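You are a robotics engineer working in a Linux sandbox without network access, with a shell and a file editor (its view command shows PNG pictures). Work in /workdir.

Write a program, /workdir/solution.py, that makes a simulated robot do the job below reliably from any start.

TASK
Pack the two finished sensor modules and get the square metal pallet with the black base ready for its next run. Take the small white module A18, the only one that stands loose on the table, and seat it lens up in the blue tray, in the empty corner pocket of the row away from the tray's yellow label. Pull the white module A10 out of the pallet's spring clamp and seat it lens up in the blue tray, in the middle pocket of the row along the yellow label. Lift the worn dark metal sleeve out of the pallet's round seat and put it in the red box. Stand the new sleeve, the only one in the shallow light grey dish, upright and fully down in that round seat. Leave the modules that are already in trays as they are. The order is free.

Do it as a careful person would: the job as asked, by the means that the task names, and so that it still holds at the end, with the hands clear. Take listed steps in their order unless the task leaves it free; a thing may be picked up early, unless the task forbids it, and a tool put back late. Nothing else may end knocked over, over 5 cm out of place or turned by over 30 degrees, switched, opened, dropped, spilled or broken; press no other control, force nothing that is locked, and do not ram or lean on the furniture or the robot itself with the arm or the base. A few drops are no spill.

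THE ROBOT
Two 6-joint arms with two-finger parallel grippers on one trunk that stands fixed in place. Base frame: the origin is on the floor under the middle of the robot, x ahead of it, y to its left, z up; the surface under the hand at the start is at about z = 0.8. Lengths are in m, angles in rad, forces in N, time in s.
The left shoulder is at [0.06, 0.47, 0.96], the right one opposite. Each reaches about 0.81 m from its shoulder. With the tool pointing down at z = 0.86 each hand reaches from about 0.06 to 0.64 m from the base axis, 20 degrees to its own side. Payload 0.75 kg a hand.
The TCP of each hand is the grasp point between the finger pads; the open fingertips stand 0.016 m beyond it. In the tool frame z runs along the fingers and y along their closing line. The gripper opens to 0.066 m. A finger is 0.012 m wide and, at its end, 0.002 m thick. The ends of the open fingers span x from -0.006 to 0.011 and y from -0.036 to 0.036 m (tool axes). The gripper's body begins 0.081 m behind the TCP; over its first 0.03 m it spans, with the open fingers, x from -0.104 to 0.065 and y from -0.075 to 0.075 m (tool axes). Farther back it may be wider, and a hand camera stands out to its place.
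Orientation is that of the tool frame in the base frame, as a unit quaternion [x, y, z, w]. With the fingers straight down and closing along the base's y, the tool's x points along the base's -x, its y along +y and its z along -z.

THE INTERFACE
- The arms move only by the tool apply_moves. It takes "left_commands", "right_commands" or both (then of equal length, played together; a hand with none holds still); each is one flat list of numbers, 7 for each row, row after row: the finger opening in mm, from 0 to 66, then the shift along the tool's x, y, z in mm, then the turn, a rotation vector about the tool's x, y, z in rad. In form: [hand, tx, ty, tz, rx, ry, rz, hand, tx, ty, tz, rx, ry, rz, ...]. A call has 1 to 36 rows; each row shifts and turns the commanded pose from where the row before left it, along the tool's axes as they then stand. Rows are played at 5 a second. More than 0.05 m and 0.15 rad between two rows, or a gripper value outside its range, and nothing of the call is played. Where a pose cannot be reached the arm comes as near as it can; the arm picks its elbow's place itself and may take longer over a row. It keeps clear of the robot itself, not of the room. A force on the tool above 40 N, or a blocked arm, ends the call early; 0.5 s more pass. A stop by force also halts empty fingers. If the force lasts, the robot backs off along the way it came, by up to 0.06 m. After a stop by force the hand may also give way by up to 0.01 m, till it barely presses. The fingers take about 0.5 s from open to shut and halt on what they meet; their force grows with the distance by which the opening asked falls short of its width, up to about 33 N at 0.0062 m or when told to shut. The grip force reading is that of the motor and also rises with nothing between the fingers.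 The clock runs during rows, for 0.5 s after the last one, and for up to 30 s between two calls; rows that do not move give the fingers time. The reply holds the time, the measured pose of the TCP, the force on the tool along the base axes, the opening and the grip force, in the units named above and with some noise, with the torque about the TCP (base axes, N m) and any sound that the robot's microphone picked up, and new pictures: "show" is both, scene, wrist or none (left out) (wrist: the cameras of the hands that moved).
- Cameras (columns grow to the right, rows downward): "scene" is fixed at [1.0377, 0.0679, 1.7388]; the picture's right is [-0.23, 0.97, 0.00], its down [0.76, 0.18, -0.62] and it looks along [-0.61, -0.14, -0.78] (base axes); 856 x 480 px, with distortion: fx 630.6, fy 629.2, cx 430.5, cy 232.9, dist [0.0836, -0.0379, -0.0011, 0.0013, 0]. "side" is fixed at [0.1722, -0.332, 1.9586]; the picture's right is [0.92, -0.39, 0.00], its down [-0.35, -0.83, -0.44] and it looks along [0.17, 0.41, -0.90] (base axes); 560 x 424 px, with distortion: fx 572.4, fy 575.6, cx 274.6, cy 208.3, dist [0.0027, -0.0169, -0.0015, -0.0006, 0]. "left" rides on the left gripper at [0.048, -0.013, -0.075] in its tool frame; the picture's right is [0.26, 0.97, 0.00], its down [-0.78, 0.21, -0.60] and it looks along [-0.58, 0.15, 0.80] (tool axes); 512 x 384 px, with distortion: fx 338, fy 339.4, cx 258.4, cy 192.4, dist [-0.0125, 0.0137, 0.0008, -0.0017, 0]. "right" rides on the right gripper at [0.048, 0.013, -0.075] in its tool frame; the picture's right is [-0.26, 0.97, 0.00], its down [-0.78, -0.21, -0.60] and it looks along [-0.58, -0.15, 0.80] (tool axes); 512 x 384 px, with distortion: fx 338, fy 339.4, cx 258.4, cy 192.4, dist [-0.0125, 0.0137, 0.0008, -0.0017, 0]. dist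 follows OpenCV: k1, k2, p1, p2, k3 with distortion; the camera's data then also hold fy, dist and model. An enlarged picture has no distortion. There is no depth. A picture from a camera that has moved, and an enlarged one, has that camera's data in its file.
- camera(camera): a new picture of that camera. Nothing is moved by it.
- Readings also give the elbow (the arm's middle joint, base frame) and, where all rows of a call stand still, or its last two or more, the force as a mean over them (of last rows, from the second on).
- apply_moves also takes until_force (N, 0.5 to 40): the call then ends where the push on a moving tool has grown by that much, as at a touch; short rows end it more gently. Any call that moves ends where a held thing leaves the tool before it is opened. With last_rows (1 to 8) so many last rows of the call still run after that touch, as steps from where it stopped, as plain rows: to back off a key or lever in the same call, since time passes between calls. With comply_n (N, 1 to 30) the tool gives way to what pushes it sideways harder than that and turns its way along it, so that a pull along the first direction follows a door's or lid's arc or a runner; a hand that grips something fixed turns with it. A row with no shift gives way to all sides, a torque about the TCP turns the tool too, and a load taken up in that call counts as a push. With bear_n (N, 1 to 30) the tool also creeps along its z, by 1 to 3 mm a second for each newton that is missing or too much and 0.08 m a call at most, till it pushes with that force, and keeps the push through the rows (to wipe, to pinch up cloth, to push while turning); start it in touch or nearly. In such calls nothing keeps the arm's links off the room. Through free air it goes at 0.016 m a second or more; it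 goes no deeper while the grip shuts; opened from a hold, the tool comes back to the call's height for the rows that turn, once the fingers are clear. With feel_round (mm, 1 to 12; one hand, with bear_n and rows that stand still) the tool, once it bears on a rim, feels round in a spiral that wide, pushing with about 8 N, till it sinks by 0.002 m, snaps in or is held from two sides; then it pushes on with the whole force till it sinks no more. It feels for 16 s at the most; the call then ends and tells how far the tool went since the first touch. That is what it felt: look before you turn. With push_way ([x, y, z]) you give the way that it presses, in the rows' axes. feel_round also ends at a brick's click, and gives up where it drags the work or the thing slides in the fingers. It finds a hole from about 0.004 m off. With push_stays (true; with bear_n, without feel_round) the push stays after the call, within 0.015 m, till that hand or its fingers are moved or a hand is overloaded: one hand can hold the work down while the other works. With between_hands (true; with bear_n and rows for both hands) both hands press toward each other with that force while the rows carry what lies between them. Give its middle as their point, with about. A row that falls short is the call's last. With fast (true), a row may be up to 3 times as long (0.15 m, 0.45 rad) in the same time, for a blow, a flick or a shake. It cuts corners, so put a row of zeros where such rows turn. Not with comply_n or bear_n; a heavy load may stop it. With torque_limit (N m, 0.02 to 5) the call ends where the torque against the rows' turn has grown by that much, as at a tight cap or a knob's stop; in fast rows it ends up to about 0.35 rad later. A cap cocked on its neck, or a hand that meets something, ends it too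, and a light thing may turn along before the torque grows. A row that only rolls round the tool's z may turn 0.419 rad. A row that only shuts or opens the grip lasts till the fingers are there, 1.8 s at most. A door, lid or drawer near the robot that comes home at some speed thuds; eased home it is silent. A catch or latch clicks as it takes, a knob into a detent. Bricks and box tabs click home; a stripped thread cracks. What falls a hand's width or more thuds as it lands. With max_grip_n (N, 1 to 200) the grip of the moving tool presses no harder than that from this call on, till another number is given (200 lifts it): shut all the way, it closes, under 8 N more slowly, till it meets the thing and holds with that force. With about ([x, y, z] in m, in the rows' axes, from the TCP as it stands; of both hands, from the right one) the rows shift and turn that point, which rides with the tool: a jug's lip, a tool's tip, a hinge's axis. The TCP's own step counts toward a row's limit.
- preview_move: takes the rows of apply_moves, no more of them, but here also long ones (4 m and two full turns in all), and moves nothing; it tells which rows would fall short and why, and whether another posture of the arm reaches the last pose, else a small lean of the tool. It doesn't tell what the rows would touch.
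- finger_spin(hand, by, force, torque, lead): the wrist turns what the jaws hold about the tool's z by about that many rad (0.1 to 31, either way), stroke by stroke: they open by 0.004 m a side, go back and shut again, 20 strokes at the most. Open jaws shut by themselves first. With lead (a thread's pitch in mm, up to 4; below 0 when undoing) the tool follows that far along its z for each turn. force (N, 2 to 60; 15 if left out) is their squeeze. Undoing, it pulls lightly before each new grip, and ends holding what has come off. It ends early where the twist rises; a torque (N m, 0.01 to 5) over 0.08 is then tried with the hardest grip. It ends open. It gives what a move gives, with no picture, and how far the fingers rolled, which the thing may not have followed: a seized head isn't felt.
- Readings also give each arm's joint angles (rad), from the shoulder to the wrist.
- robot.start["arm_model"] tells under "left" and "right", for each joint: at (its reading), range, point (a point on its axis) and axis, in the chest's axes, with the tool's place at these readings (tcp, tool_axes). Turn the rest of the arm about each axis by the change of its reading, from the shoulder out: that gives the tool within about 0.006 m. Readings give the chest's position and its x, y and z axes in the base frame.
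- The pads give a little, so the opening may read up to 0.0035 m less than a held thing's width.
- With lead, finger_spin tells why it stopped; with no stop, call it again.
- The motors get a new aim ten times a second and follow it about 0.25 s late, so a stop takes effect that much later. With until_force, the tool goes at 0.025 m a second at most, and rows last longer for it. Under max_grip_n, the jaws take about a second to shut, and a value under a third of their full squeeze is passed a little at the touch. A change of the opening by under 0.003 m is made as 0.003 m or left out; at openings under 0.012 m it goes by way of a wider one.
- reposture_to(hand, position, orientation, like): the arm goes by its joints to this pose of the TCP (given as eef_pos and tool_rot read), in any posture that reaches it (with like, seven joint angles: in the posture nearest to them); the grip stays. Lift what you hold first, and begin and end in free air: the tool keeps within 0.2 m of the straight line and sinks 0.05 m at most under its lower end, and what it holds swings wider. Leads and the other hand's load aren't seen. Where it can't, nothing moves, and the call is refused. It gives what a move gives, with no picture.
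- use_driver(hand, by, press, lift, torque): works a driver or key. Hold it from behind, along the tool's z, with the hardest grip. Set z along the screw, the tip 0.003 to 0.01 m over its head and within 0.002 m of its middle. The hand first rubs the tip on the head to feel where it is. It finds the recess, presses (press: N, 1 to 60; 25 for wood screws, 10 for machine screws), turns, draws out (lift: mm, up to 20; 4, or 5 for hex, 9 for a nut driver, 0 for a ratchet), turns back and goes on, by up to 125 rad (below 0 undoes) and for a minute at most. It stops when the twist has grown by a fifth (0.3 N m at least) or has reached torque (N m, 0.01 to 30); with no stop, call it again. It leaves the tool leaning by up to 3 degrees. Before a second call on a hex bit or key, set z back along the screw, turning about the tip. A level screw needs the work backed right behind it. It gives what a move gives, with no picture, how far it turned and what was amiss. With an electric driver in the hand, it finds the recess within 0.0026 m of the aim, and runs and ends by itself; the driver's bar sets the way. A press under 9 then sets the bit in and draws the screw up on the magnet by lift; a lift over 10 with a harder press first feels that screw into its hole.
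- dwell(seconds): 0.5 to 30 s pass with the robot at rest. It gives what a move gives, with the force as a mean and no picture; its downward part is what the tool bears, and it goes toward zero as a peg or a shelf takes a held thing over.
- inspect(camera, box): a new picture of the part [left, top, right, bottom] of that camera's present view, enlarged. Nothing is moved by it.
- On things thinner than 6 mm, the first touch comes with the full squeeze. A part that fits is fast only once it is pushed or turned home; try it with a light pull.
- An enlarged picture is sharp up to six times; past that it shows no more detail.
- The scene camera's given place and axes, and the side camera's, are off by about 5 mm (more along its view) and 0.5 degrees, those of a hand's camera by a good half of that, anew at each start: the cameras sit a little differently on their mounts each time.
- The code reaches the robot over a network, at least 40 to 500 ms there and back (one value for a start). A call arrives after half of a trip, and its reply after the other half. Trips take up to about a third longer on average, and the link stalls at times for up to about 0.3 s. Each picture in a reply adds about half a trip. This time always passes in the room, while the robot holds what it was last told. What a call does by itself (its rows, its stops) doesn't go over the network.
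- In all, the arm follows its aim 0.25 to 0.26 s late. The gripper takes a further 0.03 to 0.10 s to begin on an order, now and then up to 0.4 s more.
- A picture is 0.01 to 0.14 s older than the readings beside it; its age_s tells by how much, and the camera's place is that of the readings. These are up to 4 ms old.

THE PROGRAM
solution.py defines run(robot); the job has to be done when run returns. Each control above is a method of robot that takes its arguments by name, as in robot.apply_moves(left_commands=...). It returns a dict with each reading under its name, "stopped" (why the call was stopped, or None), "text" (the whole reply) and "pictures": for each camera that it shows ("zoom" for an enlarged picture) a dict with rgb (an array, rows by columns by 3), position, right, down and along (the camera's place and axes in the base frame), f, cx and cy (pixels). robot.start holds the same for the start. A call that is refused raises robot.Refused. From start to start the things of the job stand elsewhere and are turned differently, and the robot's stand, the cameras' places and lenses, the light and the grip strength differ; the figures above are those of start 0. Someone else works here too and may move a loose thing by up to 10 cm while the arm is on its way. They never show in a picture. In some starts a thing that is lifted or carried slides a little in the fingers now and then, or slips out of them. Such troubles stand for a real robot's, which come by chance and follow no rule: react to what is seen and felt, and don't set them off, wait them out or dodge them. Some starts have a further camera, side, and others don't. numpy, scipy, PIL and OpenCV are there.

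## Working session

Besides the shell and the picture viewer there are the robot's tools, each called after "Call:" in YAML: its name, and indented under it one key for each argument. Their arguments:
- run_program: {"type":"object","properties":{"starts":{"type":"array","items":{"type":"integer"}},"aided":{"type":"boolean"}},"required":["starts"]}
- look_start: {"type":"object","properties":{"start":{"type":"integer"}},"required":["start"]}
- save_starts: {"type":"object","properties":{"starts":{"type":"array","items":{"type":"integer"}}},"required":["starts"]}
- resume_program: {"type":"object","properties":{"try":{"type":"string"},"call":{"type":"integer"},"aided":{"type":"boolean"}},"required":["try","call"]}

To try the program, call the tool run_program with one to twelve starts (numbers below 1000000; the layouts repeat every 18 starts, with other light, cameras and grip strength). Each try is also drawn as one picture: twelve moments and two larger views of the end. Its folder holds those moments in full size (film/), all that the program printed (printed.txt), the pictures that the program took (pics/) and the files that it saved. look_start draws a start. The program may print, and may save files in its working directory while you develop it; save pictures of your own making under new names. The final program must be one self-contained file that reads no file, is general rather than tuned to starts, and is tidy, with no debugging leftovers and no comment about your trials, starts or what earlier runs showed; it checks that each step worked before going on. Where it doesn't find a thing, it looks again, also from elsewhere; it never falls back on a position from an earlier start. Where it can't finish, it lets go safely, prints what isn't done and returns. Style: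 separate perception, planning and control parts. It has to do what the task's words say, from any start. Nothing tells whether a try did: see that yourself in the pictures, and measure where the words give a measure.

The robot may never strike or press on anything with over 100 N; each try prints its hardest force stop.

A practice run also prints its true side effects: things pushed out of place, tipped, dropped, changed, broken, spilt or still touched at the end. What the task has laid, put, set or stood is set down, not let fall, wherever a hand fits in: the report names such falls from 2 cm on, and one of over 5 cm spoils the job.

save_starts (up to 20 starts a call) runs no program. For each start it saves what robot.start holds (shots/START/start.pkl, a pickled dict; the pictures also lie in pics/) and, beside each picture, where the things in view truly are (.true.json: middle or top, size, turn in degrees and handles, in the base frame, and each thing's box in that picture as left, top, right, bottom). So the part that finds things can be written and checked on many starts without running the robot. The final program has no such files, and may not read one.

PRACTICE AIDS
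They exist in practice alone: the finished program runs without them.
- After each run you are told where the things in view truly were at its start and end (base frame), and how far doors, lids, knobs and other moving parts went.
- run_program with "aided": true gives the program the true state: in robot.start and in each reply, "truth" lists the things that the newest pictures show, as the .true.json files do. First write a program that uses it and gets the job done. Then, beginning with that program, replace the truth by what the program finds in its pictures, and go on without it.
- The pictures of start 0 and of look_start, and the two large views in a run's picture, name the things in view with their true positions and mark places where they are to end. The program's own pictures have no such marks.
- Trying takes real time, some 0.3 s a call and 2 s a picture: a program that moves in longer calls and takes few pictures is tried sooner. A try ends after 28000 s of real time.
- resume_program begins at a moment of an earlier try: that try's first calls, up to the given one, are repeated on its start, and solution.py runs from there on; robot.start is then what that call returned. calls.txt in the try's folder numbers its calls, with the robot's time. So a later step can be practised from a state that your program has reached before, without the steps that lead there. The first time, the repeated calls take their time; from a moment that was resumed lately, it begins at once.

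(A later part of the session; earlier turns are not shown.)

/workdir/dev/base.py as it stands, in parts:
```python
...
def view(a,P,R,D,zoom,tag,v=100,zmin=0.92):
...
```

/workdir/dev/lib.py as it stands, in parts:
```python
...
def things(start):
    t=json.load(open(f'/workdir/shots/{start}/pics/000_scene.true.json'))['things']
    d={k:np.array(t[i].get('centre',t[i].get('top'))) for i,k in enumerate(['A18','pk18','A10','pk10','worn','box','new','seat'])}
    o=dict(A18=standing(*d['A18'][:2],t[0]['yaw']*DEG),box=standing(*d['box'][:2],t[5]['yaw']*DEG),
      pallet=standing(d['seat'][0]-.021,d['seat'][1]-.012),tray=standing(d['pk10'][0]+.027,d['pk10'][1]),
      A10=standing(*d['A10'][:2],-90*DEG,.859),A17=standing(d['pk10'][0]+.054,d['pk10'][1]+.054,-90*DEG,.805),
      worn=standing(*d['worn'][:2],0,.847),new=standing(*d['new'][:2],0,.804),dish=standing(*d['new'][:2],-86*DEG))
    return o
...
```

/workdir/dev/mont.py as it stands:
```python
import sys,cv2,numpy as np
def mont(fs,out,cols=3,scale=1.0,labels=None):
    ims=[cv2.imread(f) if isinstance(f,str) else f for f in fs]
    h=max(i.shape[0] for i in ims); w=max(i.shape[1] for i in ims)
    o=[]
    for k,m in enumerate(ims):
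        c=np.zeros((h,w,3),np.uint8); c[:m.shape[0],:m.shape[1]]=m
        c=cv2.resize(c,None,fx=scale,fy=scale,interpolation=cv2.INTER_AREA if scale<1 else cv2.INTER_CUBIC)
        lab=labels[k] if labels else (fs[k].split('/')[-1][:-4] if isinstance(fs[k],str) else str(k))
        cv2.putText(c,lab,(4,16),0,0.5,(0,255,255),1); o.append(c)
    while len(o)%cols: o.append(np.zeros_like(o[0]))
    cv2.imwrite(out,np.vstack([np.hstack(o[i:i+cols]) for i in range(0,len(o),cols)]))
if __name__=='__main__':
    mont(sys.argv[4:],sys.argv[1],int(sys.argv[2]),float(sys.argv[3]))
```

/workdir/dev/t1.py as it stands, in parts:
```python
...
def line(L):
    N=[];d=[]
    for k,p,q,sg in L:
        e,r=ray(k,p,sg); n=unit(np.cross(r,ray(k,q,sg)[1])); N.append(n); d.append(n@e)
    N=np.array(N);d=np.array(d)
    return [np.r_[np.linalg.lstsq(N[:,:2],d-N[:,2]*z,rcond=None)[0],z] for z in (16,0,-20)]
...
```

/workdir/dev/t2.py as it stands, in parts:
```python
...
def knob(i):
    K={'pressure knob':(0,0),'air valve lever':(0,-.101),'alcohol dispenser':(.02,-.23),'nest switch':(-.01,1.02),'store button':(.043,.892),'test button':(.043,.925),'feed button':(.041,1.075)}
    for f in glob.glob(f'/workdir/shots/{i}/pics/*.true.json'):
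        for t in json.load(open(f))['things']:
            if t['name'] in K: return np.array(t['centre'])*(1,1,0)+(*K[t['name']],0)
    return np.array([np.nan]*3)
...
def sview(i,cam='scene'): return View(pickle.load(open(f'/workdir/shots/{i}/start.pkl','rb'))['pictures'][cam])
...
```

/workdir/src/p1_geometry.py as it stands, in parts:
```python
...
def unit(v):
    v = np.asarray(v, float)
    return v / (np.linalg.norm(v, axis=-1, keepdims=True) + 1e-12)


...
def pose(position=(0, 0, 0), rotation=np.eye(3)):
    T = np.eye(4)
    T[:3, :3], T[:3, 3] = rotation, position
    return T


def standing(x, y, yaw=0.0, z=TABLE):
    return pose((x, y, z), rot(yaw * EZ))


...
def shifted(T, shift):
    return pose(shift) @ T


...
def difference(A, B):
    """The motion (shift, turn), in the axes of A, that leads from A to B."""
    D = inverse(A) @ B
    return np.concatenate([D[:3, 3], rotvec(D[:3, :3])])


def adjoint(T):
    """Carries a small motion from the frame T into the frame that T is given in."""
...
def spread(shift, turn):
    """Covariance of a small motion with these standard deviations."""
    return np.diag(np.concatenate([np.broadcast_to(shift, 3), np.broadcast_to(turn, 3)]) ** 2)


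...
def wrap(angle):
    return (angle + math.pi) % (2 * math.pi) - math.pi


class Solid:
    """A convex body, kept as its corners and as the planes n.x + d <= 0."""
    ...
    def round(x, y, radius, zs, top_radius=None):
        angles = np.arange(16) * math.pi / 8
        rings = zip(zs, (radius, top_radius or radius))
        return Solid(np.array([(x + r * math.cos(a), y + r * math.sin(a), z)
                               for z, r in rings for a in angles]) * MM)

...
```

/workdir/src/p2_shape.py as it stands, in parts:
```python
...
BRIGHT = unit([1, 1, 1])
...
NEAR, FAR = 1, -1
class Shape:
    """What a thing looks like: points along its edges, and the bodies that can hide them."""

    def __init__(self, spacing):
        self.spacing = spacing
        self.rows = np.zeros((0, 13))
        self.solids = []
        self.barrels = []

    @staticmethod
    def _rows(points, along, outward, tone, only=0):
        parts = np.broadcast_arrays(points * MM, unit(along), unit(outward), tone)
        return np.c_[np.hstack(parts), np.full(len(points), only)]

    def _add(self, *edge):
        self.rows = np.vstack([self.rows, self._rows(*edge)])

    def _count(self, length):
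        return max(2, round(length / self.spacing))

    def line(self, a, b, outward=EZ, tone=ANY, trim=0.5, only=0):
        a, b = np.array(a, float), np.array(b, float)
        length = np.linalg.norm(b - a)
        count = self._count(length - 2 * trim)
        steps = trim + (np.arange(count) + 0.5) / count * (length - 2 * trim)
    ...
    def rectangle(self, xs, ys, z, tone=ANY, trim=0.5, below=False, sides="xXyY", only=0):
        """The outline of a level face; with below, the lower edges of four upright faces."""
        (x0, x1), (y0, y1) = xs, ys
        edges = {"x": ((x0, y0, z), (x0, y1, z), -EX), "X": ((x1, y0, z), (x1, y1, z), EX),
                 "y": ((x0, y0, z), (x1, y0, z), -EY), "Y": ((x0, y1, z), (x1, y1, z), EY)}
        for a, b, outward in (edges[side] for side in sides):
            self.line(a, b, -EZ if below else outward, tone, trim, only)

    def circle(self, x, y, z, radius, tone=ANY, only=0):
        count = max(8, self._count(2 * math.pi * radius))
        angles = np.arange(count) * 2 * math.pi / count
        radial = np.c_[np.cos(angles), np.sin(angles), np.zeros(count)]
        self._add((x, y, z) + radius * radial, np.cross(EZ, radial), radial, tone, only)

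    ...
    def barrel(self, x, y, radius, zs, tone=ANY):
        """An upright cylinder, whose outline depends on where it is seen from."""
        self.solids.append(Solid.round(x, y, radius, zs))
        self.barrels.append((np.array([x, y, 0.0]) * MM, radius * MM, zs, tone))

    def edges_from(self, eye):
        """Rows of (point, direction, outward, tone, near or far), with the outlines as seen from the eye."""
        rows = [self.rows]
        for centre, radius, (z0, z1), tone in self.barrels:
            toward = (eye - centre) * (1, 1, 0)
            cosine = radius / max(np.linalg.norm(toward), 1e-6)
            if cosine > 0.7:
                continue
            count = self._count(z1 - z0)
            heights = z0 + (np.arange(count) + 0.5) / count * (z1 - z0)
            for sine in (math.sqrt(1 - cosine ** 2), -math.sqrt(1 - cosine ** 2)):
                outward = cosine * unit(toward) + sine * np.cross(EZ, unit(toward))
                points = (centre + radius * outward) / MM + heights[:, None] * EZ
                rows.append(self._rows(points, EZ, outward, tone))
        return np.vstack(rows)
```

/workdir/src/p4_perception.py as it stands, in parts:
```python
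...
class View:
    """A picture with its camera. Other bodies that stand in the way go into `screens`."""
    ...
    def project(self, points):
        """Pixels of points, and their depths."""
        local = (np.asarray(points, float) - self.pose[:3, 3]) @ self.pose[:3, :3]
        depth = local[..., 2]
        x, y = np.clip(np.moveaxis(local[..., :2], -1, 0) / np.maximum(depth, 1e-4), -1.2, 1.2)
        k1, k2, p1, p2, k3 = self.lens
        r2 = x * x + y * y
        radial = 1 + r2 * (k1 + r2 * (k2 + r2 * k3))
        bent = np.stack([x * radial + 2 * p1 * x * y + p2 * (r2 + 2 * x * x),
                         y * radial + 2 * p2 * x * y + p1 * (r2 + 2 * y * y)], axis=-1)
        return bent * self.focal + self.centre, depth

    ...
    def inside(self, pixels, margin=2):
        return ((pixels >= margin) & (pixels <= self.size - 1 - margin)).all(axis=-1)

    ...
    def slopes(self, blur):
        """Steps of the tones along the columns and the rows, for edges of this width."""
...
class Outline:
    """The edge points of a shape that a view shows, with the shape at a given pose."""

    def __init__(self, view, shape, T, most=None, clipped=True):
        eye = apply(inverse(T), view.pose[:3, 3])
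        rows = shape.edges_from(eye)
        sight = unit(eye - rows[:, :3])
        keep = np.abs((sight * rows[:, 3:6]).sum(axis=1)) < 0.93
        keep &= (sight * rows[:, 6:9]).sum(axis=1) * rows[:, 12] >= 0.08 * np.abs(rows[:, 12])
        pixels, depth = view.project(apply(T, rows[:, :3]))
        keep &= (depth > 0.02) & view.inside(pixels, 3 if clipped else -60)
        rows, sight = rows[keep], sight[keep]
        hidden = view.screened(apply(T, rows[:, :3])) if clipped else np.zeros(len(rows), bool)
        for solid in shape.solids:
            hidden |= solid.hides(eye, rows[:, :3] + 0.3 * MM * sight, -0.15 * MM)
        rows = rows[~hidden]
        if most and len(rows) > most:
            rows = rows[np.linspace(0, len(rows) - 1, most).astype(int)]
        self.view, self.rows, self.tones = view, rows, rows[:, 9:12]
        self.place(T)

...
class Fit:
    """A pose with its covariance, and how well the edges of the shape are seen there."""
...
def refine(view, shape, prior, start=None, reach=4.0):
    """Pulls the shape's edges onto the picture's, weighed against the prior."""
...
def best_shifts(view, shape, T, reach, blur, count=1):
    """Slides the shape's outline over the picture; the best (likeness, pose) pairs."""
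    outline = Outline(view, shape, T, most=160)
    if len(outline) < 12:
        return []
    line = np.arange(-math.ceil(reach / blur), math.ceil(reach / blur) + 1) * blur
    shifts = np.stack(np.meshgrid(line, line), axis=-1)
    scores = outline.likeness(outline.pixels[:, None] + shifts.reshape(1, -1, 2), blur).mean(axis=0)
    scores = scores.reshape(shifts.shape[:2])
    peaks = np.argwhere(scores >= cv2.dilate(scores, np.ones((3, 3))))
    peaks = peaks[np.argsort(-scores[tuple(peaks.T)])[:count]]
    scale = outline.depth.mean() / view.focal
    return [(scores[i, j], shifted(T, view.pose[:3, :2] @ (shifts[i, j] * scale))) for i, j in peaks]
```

View /workdir/v/a.png

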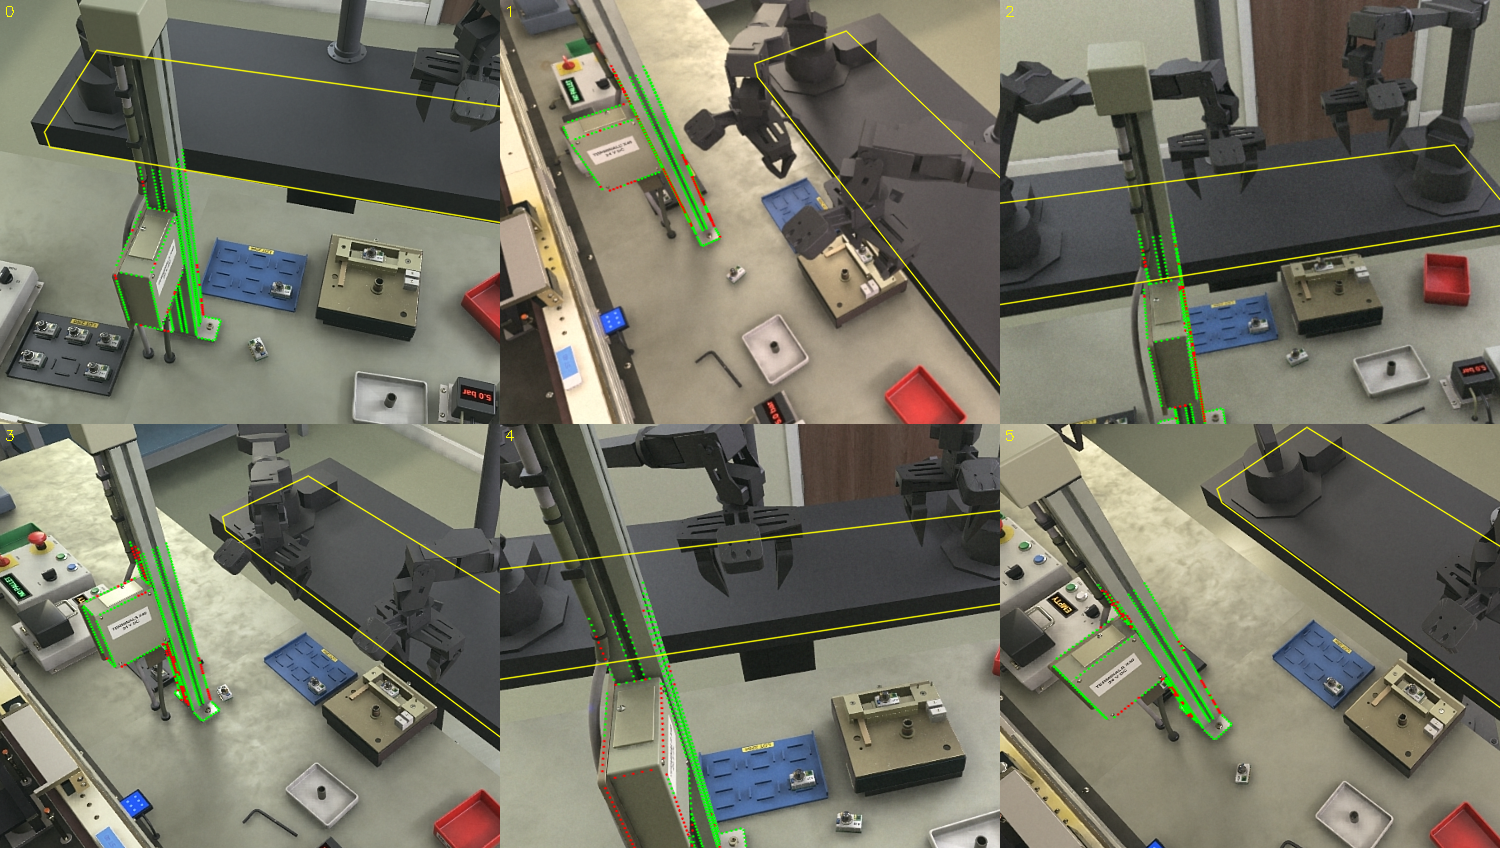

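```bash
cd /workdir
cat > src/p3_models.py <<'E'


class Kind:
    """A sort of thing: its look, its bulk and the turn after which it looks about the same."""

    def __init__(self, shape, hull, period=2 * math.pi):
        self.shape, self.hull, self.period = shape, hull, period
        corners = np.vstack([solid.corners for solid in hull])
        self.corners = corners
        self.middle = (corners.min(axis=0) + corners.max(axis=0)) / 2
        self.radius = np.linalg.norm(corners[:, :2], axis=1).max()


def module_kind():
    """The origin is in the middle of the foot, and x points to the end with the lens."""
    s, lens = Shape(1.0), 3.56
    s.solids += [Solid.box((-17, 17), (-11, 11), (0, 3.4)), Solid.box((-15.8, 15.8), (-9.6, 9.6), (3.4, 10.5)),
                 Solid.round(lens, 0, 8.2, (11, 14.5), 7.4), Solid.box((7.5, 13.5), (0.5, 5), (13, 25))]
    s.rectangle((-17, 17), (-10.8, 10.8), 0.25, GREEN, below=True, sides="xXY")
    s.rectangle((-16.3, 16.3), (-10.9, 10.9), 3.4, -DEEP_GREEN, trim=2, below=True)
    s.rectangle((-16.45, 16.45), (-10.2, 10.2), 11.0, BRIGHT, trim=2, only=FAR)
    s.rectangle((-16.15, 16.15), (-9.9, 9.9), 10.9, BRIGHT, trim=2, only=NEAR)
    s.rectangle((-15.33, -5.51), (-9.05, -0.59), 12.13, DEEP_GREEN)
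    s.rectangle((-14.07, -9.82), (-7.33, -3.18), 12.96, -GREEN)
    s.rectangle((12.5, 16.27), (-1.16, 7.08), 12.67, DARK, sides="XyY")
    s.circle(lens, 0, 12.44, 7.86, DARK, NEAR)
    s.circle(lens, 0, 15.49, 7.86, DARK, FAR)
    s.circle(lens, 0, 16.93, 7.38, DARK, NEAR)
    s.barrel(lens, 0, 4.82, (19, 26), DARK)
    s.circle(lens, 0, 25.79, 5.11, ANY, FAR)
    s.circle(lens, 0, 27, 3.83, DARK)
    return Kind(s, [Solid.box((-17, 17), (-11, 11), (0, 12)), Solid.round(lens, 0, 8, (12, 27), 5.5)])


def sleeve_kind(rim, bore):
    s = Shape(1.0)
    s.barrel(0, 0, 7.3, (1.5, 21.5), DARK)
    s.circle(0, 0, 0.2, 7.3, DARK, NEAR)
    s.circle(0, 0, 23.2, rim, DARK, FAR)
    s.circle(0, 0, 23.0, bore, DARK)
    return Kind(s, [Solid.round(0, 0, 7.4, (0, 23.2))], period=0)


def tray_kind():
    """The yellow label lies on the side of -x."""
    s = Shape(2.5)
    s.solids.append(Solid.box((-59.5, 59.5), (-84.5, 84.5), (0, 4)))
    s.rectangle((-59.8, 59.8), (-81, 81), 4.44, BLUE, sides="xX", only=FAR)
    s.rectangle((-59.8, 59.8), (-84.9, 84.9), 1.5, BLUE, below=True)
    s.rectangle((-57, -48.8), (-23.1, 23.1), 5.75, YELLOW)
    hull = [Solid.box((-60, 60), (-85, 85), (0, 5))]
    for sign in (1, -1):
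        hull.append(Solid.box((-59.8, 59.8), (sign * 82.1, sign * 84.9), (5, 14)))
        s.solids.append(hull[-1])
        s.line((-59.8, sign * 84.9, 14), (59.8, sign * 84.9, 14), sign * EY, BLUE, 2, FAR)
        s.line((-59.8, sign * 82.1, 14), (59.8, sign * 82.1, 14), -sign * EY, BRIGHT, 2, NEAR)
    for x, y, sign in itertools.product((-27, 27), (-54, 0, 54), (1, -1)):
        for xs, ys, long_sides in ((sorted((x + sign * 12.73, x + sign * 14.9)), (y - 11.7, y + 11.7), "xX"),
                                   ((x - 8.5, x + 8.5), sorted((y + sign * 18.52, y + sign * 21.03)), "yY")):
            s.solids.append(Solid.box(xs, ys, (5, 8)))
            s.rectangle(xs, ys, 9.0, BRIGHT, only=FAR)
            s.rectangle(xs, ys, 8.8, BRIGHT, only=NEAR)
            s.rectangle(xs, ys, 4.9, DARK, below=True, sides=long_sides)
    return Kind(s, hull)


def pallet_kind():
    """The spring clamp lies on the side of -x."""
    s = Shape(2.5)
    s.solids += [Solid.box((-80, 80), (-80, 80), (18, 44)), Solid.box((-79, 77), (-78, 78), (44, 47)),
                 Solid.box((-50, -19), (-43, 38), (47, 58)), Solid.round(21, 12, 11.2, (47, 47.5))]
    s.rectangle((-79.6, 77.3), (-78.1, 78.1), 47)
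    for x, y, z, radius in ((59.8, 58.1, 47, 5.44), (12.8, -60.1, 47, 5.44), (32.5, -60.1, 47, 2.3),
                            (-36.2, -55.1, 69, 4), (-36.2, 53.2, 62, 4), (21, 12, 51.2, 8.6)):
        s.circle(x, y, z, radius, DARK)
    s.circle(21, 12, 51.2, 11.45)
    s.circle(21, 12, 47, 11.45, ANY, NEAR)
    first = len(s.solids)
    s.block((-13.3, 31.7), (-52.9, -44), (48, 54.3), foot=None, upright=False)
    s.block((-54.1, -16.4), (-64.9, -43.6), (47, 69))
    s.block((-18.7, -11.3), (-43.6, 38.2), (47, 68.1))
    s.block((-54.1, -50.8), (-43.6, 38.2), (47, 68.1), upright=False)
    s.block((-54.1, -20.4), (38.2, 76.1), (47, 62))
    s.block((-16.1, 11.5), (52.3, 74.1), (47, 65.5), top=None, foot=BRIGHT, upright=False, trim=2)
    s.rectangle((-16.1, -5), (52.3, 74.1), 65.5, BRIGHT, 2)
    s.rectangle((0.4, 11.5), (52.3, 74.1), 65.5, BRIGHT, 2)
    return Kind(s, [Solid.box((-80, 80), (-80, 80), (0, 47)), Solid.box((-54, -12), (-44, 38), (47, 59)),
                    Solid.box((-54, -46), (44, 76), (47, 72))] + s.solids[first:])


def tub_kind(x, y, height, wall, floor, tone):
    s = Shape(2.5)
    for sign in (1, -1):
        s.solids += [Solid.box((sign * (x - 2), sign * (x - 0.7)), (0.7 - y, y - 0.7), (0, height - 1)),
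                     Solid.box((0.7 - x, x - 0.7), (sign * (y - 2), sign * (y - 0.7)), (0, height - 1))]
    s.rectangle((-x, x), (-y, y), height, tone, 6, only=FAR)
    s.rectangle((wall - x, x - wall), (wall - y, y - wall), height + 0.2, DARK, 4)
    if tone is BRIGHT:
        s.rectangle((-x, x), (-y, y), height + 0.5, tone, 6, only=NEAR)
    else:
        s.rectangle((-x, x), (-y, y), 0.4, tone, 6, below=True)
    hull = [Solid.box((-x, x), (-y, y), (0, floor))]
    for sign in (1, -1):
        hull += [Solid.box((sign * (x - 3), sign * x), (-y, y), (0, height)),
                 Solid.box((-x, x), (sign * (y - 3), sign * y), (0, height))]
    return Kind(s, hull, period=math.pi)


def post_kind():
    """The tall post on the bench, with its terminal box on the side of +x."""
    s = Shape(5)
    s.solids.append(Solid.box((-19, 19), (-19, 19), (0, 620)))
    for face in (EX, -EX, EY, -EY):
        side = np.cross(EZ, face)
        s.line(20 * (face + side) + 8 * EZ, 20 * (face + side) + 300 * EZ)
        for sign in (1, -1):
            foot = 20 * face + sign * 4.2 * side
            s.line(foot + 10 * EZ, foot + 200 * EZ, sign * side, DARK)
    s.rectangle((-20.4, 20.4), (-50.8, 50.8), 4, BRIGHT, sides="yY")
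    for ys in ((-50.8, -20), (20, 50.8)):
        s.rectangle((-20.4, 20.4), ys, 4, BRIGHT, sides="xX")
    s.block((20.3, 121.9), (-26.4, 16.8), (205, 325), trim=6)
    return Kind(s, [Solid.box((-20, 20), (-20, 20), (0, 640)), Solid.box((20, 125), (-50, 20), (185, 345)),
                    Solid.box((20, 80), (-55, 10), (0, 640)), Solid.box((-20, 20), (-50, 50), (0, 4)),
                    Solid.box((-10, 4), (-43, 43), (0, 11))])


MODULE, TRAY, PALLET, POST = module_kind(), tray_kind(), pallet_kind(), post_kind()
NEW_SLEEVE, WORN_SLEEVE = sleeve_kind(7.3, 5.5), sleeve_kind(6.7, 6.05)
DISH, BOX = tub_kind(55, 40, 16, 2.7, 4, BRIGHT), tub_kind(40, 55.5, 33.7, 2, 3, RED)

# Places on the things, each in the frame of its thing.
POCKETS = {(row, place): standing(row * 27 * MM, place * 54 * MM, -90 * DEG, 5 * MM)
           for row in (-1, 1) for place in (-1, 0, 1)}
CLAMP = standing(-29.9 * MM, -3.9 * MM, -90 * DEG, 58.8 * MM)
SEAT = standing(21 * MM, 12 * MM, 0, 47 * MM)
DISH_FLOOR, BOX_FLOOR = standing(0, 0, 0, 4.2 * MM), standing(0, 0, 0, 3 * MM)

# The gripper, in the tool's frame. TIP lies between the fingertips.
TIP = np.array([2.5, 0, 15.5]) * MM


def finger_solids(opening):
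    solids = []
    for sign in (1, -1):
        tip = [(x, y, 15.5) for x in (-2.4, 7.5) for y in (0, 1.8)]
        knee = [(x, y, -41) for x in (-22, 19) for y in (5.5, 26)]
        root = list(itertools.product((-27, 30), (4, 26), (-44, -82)))
        for corners in (tip + knee, knee + root):
            solids.append(Solid((np.array(corners) * MM + opening / 2 * EY) * (1, sign, 1)))
    return solids


def finger_shape(opening):
    """The outlines of the fingers as the hand's camera sees them."""
    s = Shape(1.2)
    for sign in (1, -1):
        inner, outer, back, edge, shoulder = (
            (np.array(point) + (opening / MM / 2 - 0.08) * EY) * (1, sign, 1)
            for point in ((-2.18, 0, 15.16), (7.31, 0, 15.16), (-12.9, 3.02, -14), (7.31, 3.04, 15.16),
                          (13.18, 15.82, -14)))
        s.line(inner, outer, -sign * EY, DARK, 1)
        s.line(inner, back, (-1, -sign, 0), DARK, 1)
        s.line(edge, shoulder, (1, sign, 1), DARK, 1)
    return s


def palm_solids(side):
    """The rail, the wrist, the block on its bracket and the small camera."""
    camera_y = -13 if side == "left" else 13
    rail = [(x, y, z) for z in (-81, -103) for sign in (1, -1)
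            for x, y in ((-24, sign * 75), (22, sign * 75), (-34, sign * 20), (28, sign * 20))]
    block = [(x, y, z) for y in (-23, 23) for x, z in ((-104, -96), (-64, -113), (-74, -141), (-115, -123))]
    return [Solid(np.array(rail) * MM), Solid(np.array(block) * MM),
            Solid.box((-70, 24), (-20, 20), (-115, -138)), Solid.round(0, 0, 34, (-103, -215)),
            Solid.box((42, 63), (camera_y - 10, camera_y + 10), (-74, -94))]


PLATFORM = Solid.box((-200, 172), (-610, 610), (780, 836))
E
python3 - <<'E'
s=open('/workdir/src/p4_perception.py').read()
s+='''

def overhead(view, xs, ys, z, cell):
    """The view redrawn as if the camera looked straight down, and which of its pixels are real."""
    eye = view.pose[:3, 3]
    x, y = np.meshgrid(np.arange(*xs, cell), np.arange(*ys, cell), indexing="ij")
    pixels, depth = view.project(np.stack([x, y, np.full_like(x, z)], axis=-1))
    shrink = cell * view.focal[0] / max(np.median(depth), 0.1)
    soft = cv2.GaussianBlur(view.rgb, (0, 0), 0.4 * shrink) if shrink > 1.2 else view.rgb
    picture = {"rgb": cv2.remap(soft, pixels.astype(np.float32), None, cv2.INTER_LINEAR),
               "position": eye, "right": EY, "down": EX, "along": -EZ, "f": (eye[2] - z) / cell,
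               "cx": (eye[1] - ys[0]) / cell + 0.5, "cy": (eye[0] - xs[0]) / cell + 0.5}
    real = (view.inside(pixels) & (depth > 0.03)).astype(np.uint8)
    return View(picture), cv2.erode(real, np.ones((7, 7), np.uint8)).astype(np.float32)


def sweep(view, kind, stance, xs, ys, count):
    """Tries a thing at every place and turn within an area; the likeliest poses, best first."""
    cell = float(np.clip(kind.radius / 28, 0.9 * MM, 3 * MM))
    rim = kind.radius + 0.02 + min(kind.middle[2], 0.1)
    z = TABLE + stance[2, 3] + min(kind.middle[2], 0.045)
    flat, real = overhead(view, (xs[0] - rim, xs[1] + rim), (ys[0] - rim, ys[1] + rim), z, cell)
    gx, gy = flat.slopes(1.1)
    pad = int(0.5 / cell) if kind is POST else int(rim / cell)
    maps = {}

    def likeness_map(sector, tone):
        if (sector, tone) not in maps:
            nx, ny = math.cos(sector * math.pi / 8), math.sin(sector * math.pi / 8)
            across, along = gx * nx + gy * ny, np.linalg.norm(gx * ny - gy * nx, axis=2)
            across = -(across @ np.float32(tone)) if any(tone) else np.linalg.norm(across, axis=2)
            maps[sector, tone] = np.pad(real * (across - along) / (np.abs(across) + along + 0.15), pad)
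        return maps[sector, tone]

    tile = 0.35 * (view.pose[2, 3] - z) * (0.15 if kind is POST else 1)
    turns = np.arange(0, kind.period, 3 * cell / kind.radius) if kind.period else [0.0]
    found = []
    borders = [np.linspace(*span, math.ceil((span[1] - span[0]) / tile) + 1) for span in (xs, ys)]
    for (x0, x1), (y0, y1) in itertools.product(*(zip(line, line[1:]) for line in borders)):
        rows, columns = (math.ceil(span / 2 / cell) for span in (x1 - x0, y1 - y0))
        for turn in turns:
            T = standing((x0 + x1) / 2, (y0 + y1) / 2, turn) @ stance
            outline = Outline(flat, kind.shape, T, most=110, clipped=False)
            sectors = np.round(np.arctan2(*outline.normals.T[::-1]) * 8 / math.pi).astype(int) % 16
            total = np.zeros((2 * rows + 1, 2 * columns + 1), np.float32)
            for (u, v), sector, tone in zip(np.round(outline.pixels).astype(int) + pad, sectors, outline.tones):
                part = likeness_map(sector, tuple(tone))[max(v - rows, 0):v + rows + 1,
                                                         max(u - columns, 0):u + columns + 1]
                if part.shape == total.shape:
                    total += part
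            peaks = np.argwhere(total >= cv2.dilate(total, np.ones((9, 9))))
            for i, j in peaks[np.argsort(-total[tuple(peaks.T)])[:count]]:
                found.append((total[i, j] / max(len(outline), 40),
                              shifted(T, ((i - rows) * cell, (j - columns) * cell, 0))))
    best = []
    for score, T in sorted(found, key=lambda pair: -pair[0]):
        near = [other for other in best if np.linalg.norm(other[:3, 3] - T[:3, 3]) < 0.6 * kind.radius]
        if len(near) < 3 and all(np.linalg.norm(difference(other, T)[3:]) > 25 * DEG for other in near):
            best.append(T)
        if len(best) == count:
            break
    return best
'''
s=s.replace('''        keep &= (depth > 0.02) & view.inside(pixels, 3 if clipped else -60)
        rows, sight = rows[keep], sight[keep]
''','''        keep &= (depth > 0.02) & (view.inside(pixels, 3) | (not clipped))
        keep = np.flatnonzero(keep)
        if most and len(keep) > 2 * most:
            keep = keep[np.linspace(0, len(keep) - 1, 2 * most).astype(int)]
        rows, sight = rows[keep], sight[keep]
''')
open('/workdir/src/p4_perception.py','w').write(s)
E
cat > dev/s1.py <<'E'
from lib import *
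import time
from t2 import knob,sview
def flatprior(T,sh=0.01,turn=6*DEG):
    A=adjoint(pose((0,0,0),T[:3,:3].T)); return Fit(T,A@spread([sh,sh,.004],[.5*DEG,.5*DEG,turn])@A.T)
kinds=dict(tray=TRAY,pallet=PALLET,box=BOX,dish=DISH,A18=MODULE,post=POST)
for name in sys.argv[2:]:
  kind=kinds[name]; out=[]
  for i in range(18):
    v=sview(i,sys.argv[1]); th=things(i); th['post']=standing(*(knob(i)+[-.04,-.52,0])[:2]); t0=time.time()
    C=sweep(v,kind,np.eye(4),(.2,.75),(-.45,.55),8 if name!='A18' else 20)
    F=[refine(v,kind.shape,flatprior(T),reach=2.5) for T in C]
    def good(f):
        d=difference(th[name],f.pose); return np.linalg.norm(d[:2])<.025 and abs(wrap(d[5]*2*np.pi/kind.period))<.2
    def near(f): return np.linalg.norm(difference(th[name],f.pose)[:2])<.025
    g=[(k,f.score) for k,f in enumerate(F) if good(f)]
    out.append('%d: %s/%.2f/%.2f'%(i,'#%d %.2f'%max(g,key=lambda x:x[1]) if g else 'MISS',max([f.score for f in F if near(f) and not good(f)]+[0]),max([f.score for f in F if not near(f)]+[0])))
  print(name,'%.1fs'%(time.time()-t0),' | '.join(out),flush=True)
E
cd dev && (python3 s1.py scene tray box A18 & python3 s1.py scene pallet dish; wait)
```

```text
pallet 2.0s 0: #0 0.49/0.16/0.19 | 1: #4 0.54/0.00/0.04 | 2: #0 0.52/0.00/0.19 | 3: #1 0.35/0.00/0.19 | 4: #0 0.47/0.00/0.24 | 5: #6 0.57/0.00/0.02 | 6: #0 0.55/0.00/0.19 | 7: #4 0.49/0.00/0.08 | 8: #0 0.54/0.21/0.16 | 9: MISS/0.00/0.04 | 10: #0 0.53/0.00/0.21 | 11: #6 0.54/0.00/0.01 | 12: #5 0.54/0.00/0.17 | 13: MISS/0.00/0.07 | 14: #4 0.58/0.00/0.02 | 15: #5 0.50/0.15/0.11 | 16: MISS/0.00/0.11 | 17: #0 0.55/0.00/0.20
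tray 2.5s 0: MISS/0.00/0.00 | 1: MISS/0.00/0.03 | 2: MISS/0.00/0.31 | 3: MISS/0.00/0.32 | 4: MISS/0.00/0.01 | 5: MISS/0.00/0.00 | 6: MISS/0.00/0.29 | 7: MISS/0.00/0.04 | 8: MISS/0.00/0.06 | 9: MISS/0.00/0.00 | 10: MISS/0.00/0.16 | 11: MISS/0.02/0.12 | 12: MISS/0.00/0.16 | 13: MISS/0.00/0.18 | 14: MISS/0.00/0.00 | 15: MISS/0.00/0.03 | 16: MISS/0.00/0.13 | 17: MISS/0.00/0.01
dish 1.3s 0: #0 0.37/0.00/0.02 | 1: #1 0.44/0.00/0.07 | 2: #0 0.49/0.00/0.09 | 3: #0 0.27/0.00/0.11 | 4: #0 0.16/0.00/0.03 | 5: MISS/0.00/0.18 | 6: #0 0.29/0.00/0.08 | 7: #3 0.44/0.00/0.04 | 8: #2 0.43/0.00/0.12 | 9: MISS/0.00/0.00 | 10: #2 0.53/0.00/0.08 | 11: #7 0.32/0.00/0.09 | 12: #1 0.54/0.00/0.15 | 13: #0 0.55/0.00/0.00 | 14: #6 0.02/0.00/0.39 | 15: MISS/0.00/0.44 | 16: #0 0.46/0.00/0.25 | 17: #0 0.34/0.00/0.10
box 1.4s 0: #0 0.72/0.00/0.32 | 1: #3 0.72/0.00/0.32 | 2: #0 0.58/0.00/0.28 | 3: #3 0.67/0.00/0.25 | 4: #0 0.52/0.00/0.32 | 5: #5 0.71/0.00/0.12 | 6: #0 0.58/0.27/0.22 | 7: #1 0.53/0.00/0.34 | 8: #0 0.66/0.00/0.32 | 9: #3 0.61/0.00/0.25 | 10: #0 0.65/0.29/0.23 | 11: #6 0.51/0.00/0.06 | 12: #0 0.70/0.00/0.40 | 13: MISS/0.00/0.26 | 14: #5 0.72/0.00/0.29 | 15: #3 0.68/0.27/0.00 | 16: MISS/0.00/0.36 | 17: #0 0.65/0.25/0.26
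A18 8.7s 0: #1 0.14/0.00/0.12 | 1: #19 0.18/0.00/0.00 | 2: #0 0.26/0.10/0.16 | 3: #14 0.02/0.00/0.03 | 4: #8 0.11/0.00/0.27 | 5: MISS/0.00/0.01 | 6: MISS/0.00/0.14 | 7: MISS/0.00/0.16 | 8: #0 0.19/0.00/0.14 | 9: MISS/0.00/0.05 | 10: #3 0.16/0.00/0.23 | 11: #15 0.15/0.00/0.00 | 12: #0 0.17/0.02/0.29 | 13: #0 0.18/0.01/0.31 | 14: MISS/0.00/0.00 | 15: #16 0.19/0.00/0.06 | 16: MISS/0.00/0.00 | 17: #0 -0.04/0.00/0.11
```

```bash
cd /workdir && python3 - <<'E'
p='/workdir/src/p2_shape.py'; s=open(p).read()
s=s.replace('''    """What a thing looks like: points along its edges, and the bodies that can hide them."""

    def __init__(self, spacing):
        self.spacing = spacing
        self.rows = np.zeros((0, 13))''','''    """What a thing looks like: points along its edges, and the bodies that can hide them.

    Each edge keeps the `detail` in force when it was added: how wide the feature is that it bounds.
    """

    def __init__(self, spacing):
        self.spacing = spacing
        self.detail = 100
        self.rows = np.zeros((0, 14))''')
s=s.replace('''    @staticmethod
    def _rows(points, along, outward, tone, only=0):
        parts = np.broadcast_arrays(points * MM, unit(along), unit(outward), tone)
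        return np.c_[np.hstack(parts), np.full(len(points), only)]

    def _add(self, *edge):
        self.rows = np.vstack([self.rows, self._rows(*edge)])
''','''    @staticmethod
    def _rows(points, along, outward, tone, only=0, detail=100):
        parts = np.broadcast_arrays(points * MM, unit(along), unit(outward), tone)
        return np.c_[np.hstack(parts), np.tile((only, detail * MM), (len(points), 1))]

    def _add(self, *edge):
        self.rows = np.vstack([self.rows, self._rows(*edge, self.detail)])
''')
s=s.replace('near or far), with the outlines as seen from the eye','near or far, detail) as seen from the eye')
open(p,'w').write(s)
p='/workdir/src/p4_perception.py'; s=open(p).read()
s=s.replace('''        x, y = np.clip(np.moveaxis(local[..., :2], -1, 0) / np.maximum(depth, 1e-4), -1.2, 1.2)
        k1, k2, p1, p2, k3 = self.lens
        r2 = x * x + y * y
''','''        x, y = np.clip(np.moveaxis(local[..., :2], -1, 0) / np.maximum(depth, 1e-4), -5, 5)
        k1, k2, p1, p2, k3 = self.lens
        r2 = np.minimum(x * x + y * y, 1.3)
''')
s=s.replace("def __init__(self, view, shape, T, most=None, clipped=True):","def __init__(self, view, shape, T, most=None, blur=1.0, clipped=True):")
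s=s.replace('''        keep = np.flatnonzero(keep)
''','''        keep = np.flatnonzero(keep & (rows[:, 13] * view.focal[0] > 2.2 * blur * depth))
''')
s=s.replace("outline = Outline(view, shape, T, most=160)","outline = Outline(view, shape, T, most=160, blur=blur)")
open(p,'w').write(s)
p='/workdir/src/p3_models.py'; s=open(p).read()
s=s.replace('''    for x, y, sign in itertools.product((-27, 27), (-54, 0, 54), (1, -1)):''','''    s.detail = 2.3
    for x, y, sign in itertools.product((-27, 27), (-54, 0, 54), (1, -1)):''')
s=s.replace('''        s.line((-59.8, sign * 82.1, 14), (59.8, sign * 82.1, 14), -sign * EY, BRIGHT, 2, NEAR)
    s.detail = 2.3
''','''    s.detail = 2.3
    for sign in (1, -1):
        s.line((-59.8, sign * 82.1, 14), (59.8, sign * 82.1, 14), -sign * EY, BRIGHT, 2, NEAR)
''')
open(p,'w').write(s)
E
cd dev && (python3 s1.py scene tray box post & python3 s1.py scene pallet dish; wait)
```

```text
pallet 4.0s 0: #0 0.49/0.16/0.19 | 1: #0 0.54/0.00/0.28 | 2: #0 0.52/0.00/0.19 | 3: #1 0.35/0.00/0.17 | 4: #0 0.47/0.00/0.24 | 5: #0 0.57/0.19/0.24 | 6: #0 0.55/0.00/0.19 | 7: #0 0.49/0.00/0.19 | 8: #0 0.54/0.21/0.16 | 9: #0 0.50/0.00/0.23 | 10: #0 0.53/0.00/0.21 | 11: #0 0.54/0.00/0.18 | 12: #0 0.54/0.00/0.24 | 13: #0 0.54/0.00/0.27 | 14: #0 0.58/0.20/0.24 | 15: #0 0.50/0.15/0.20 | 16: #0 0.51/0.00/0.26 | 17: #0 0.55/0.00/0.20
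tray 3.8s 0: #0 0.47/0.38/0.36 | 1: #0 0.49/0.43/0.36 | 2: #0 0.48/0.38/0.31 | 3: #0 0.22/0.10/0.00 | 4: #0 0.35/0.24/0.26 | 5: #0 0.51/0.42/0.22 | 6: #0 0.47/0.37/0.08 | 7: #0 0.34/0.28/0.08 | 8: #0 0.50/0.37/0.05 | 9: #0 0.50/0.45/0.26 | 10: #0 0.42/0.35/0.31 | 11: #0 0.43/0.38/0.17 | 12: #0 0.47/0.40/0.33 | 13: #0 0.50/0.44/0.23 | 14: #0 0.53/0.43/0.39 | 15: #0 0.46/0.42/0.06 | 16: #0 0.51/0.44/0.20 | 17: #0 0.45/0.35/0.11
dish 1.0s 0: #0 0.37/0.00/0.02 | 1: #0 0.44/0.00/0.07 | 2: #0 0.49/0.00/0.09 | 3: #0 0.27/0.00/0.11 | 4: #0 0.16/0.00/0.03 | 5: MISS/0.00/0.19 | 6: #0 0.29/0.00/0.08 | 7: #3 0.44/0.00/0.04 | 8: #2 0.43/0.00/0.12 | 9: #3 0.47/0.00/0.10 | 10: #2 0.53/0.00/0.08 | 11: #5 0.32/0.00/0.09 | 12: #1 0.54/0.00/0.15 | 13: #0 0.55/0.00/0.12 | 14: #6 0.02/0.00/0.39 | 15: MISS/0.00/0.44 | 16: #0 0.46/0.00/0.27 | 17: #0 0.34/0.00/0.10
box 1.4s 0: #0 0.72/0.00/0.32 | 1: #0 0.72/0.11/0.32 | 2: #0 0.58/0.00/0.28 | 3: #3 0.67/0.00/0.25 | 4: #0 0.52/0.00/0.32 | 5: #0 0.71/0.00/0.22 | 6: #0 0.58/0.27/0.22 | 7: #0 0.53/0.00/0.34 | 8: #0 0.66/0.00/0.32 | 9: #0 0.61/0.00/0.67 | 10: #0 0.65/0.00/0.29 | 11: #0 0.51/0.00/0.27 | 12: #0 0.70/0.00/0.40 | 13: #0 0.74/0.00/0.32 | 14: #0 0.72/0.00/0.29 | 15: #0 0.68/0.27/0.22 | 16: #1 0.71/0.00/0.36 | 17: #0 0.65/0.25/0.26
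numpy/linalg/_linalg.py:2431: RuntimeWarning: invalid value encountered in det
  r = _umath_linalg.det(a, signature=signature)
Traceback (most recent call last):
  File "/workdir/dev/s1.py", line 16, in <module>
    g=[(k,f.score) for k,f in enumerate(F) if good(f)]
                                              ~~~~^^^
  File "/workdir/dev/s1.py", line 14, in good
    d=difference(th[name],f.pose); return np.linalg.norm(d[:2])<.025 and abs(wrap(d[5]*2*np.pi/kind.period))<.2
  File "<string>", line 65, in difference
  File "<string>", line 32, in rotvec
  File "scipy/spatial/transform/_rotation.pyx", line 1159, in scipy.spatial.transform._rotation.Rotation.from_matrix
numpy.linalg.LinAlgError: SVD did not converge
```

```bash
cd /workdir/dev && cat > s2.py <<'E'
from lib import *
from t2 import knob,sview
def bare_table(view,seeds):
    gx,gy=view.slopes(1.0)
    step=np.sqrt((gx*gx+gy*gy).sum(axis=2))
    edges=(step>0.17).astype(np.uint8)
    smooth=1-cv2.dilate(edges,np.ones((3,3),np.uint8))
    tones=cv2.GaussianBlur(view.tones,(0,0),1.5)
    px=view.project(seeds)[0]; px=np.round(px[view.inside(px)]).astype(int)
    ref=np.median(tones[px[:,1],px[:,0]],axis=0)
    d=tones-ref; level=d.mean(axis=2); hue=np.linalg.norm(d-level[...,None],axis=2)
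    smooth&=((level>-0.6)&(hue<0.13)).astype(np.uint8)
    n,lab,stats,_=cv2.connectedComponentsWithStats(smooth,connectivity=4)
    votes=np.bincount(lab[px[:,1],px[:,0]],minlength=n); votes[0]=0
    bare=(votes>=2)[lab].astype(np.uint8)
    bare=cv2.dilate(bare,np.ones((5,5),np.uint8))
    return cv2.morphologyEx(bare,cv2.MORPH_CLOSE,np.ones((5,5),np.uint8))
ims=[]
for i in map(int,sys.argv[2:]):
    v=sview(i,sys.argv[1]); th=things(i)
    a=np.arange(40)*np.pi/20
    seeds=np.vstack([th[k][:3,3]+np.c_[np.cos(a),np.sin(a),0*a]*(r+.02) for k,r in (('tray',.104),('pallet',.113),('box',.07))])
    m=bare_table(v,seeds); im=v.rgb[...,::-1].copy(); im[m==0]=im[m==0]*.5+(0,0,120); ims.append(im)
mont(ims,'../v/a.png',3,.65); print('ok')
E
python3 s2.py scene 0 1 4 7 9 11 12 15 17
```

```text
ok
```

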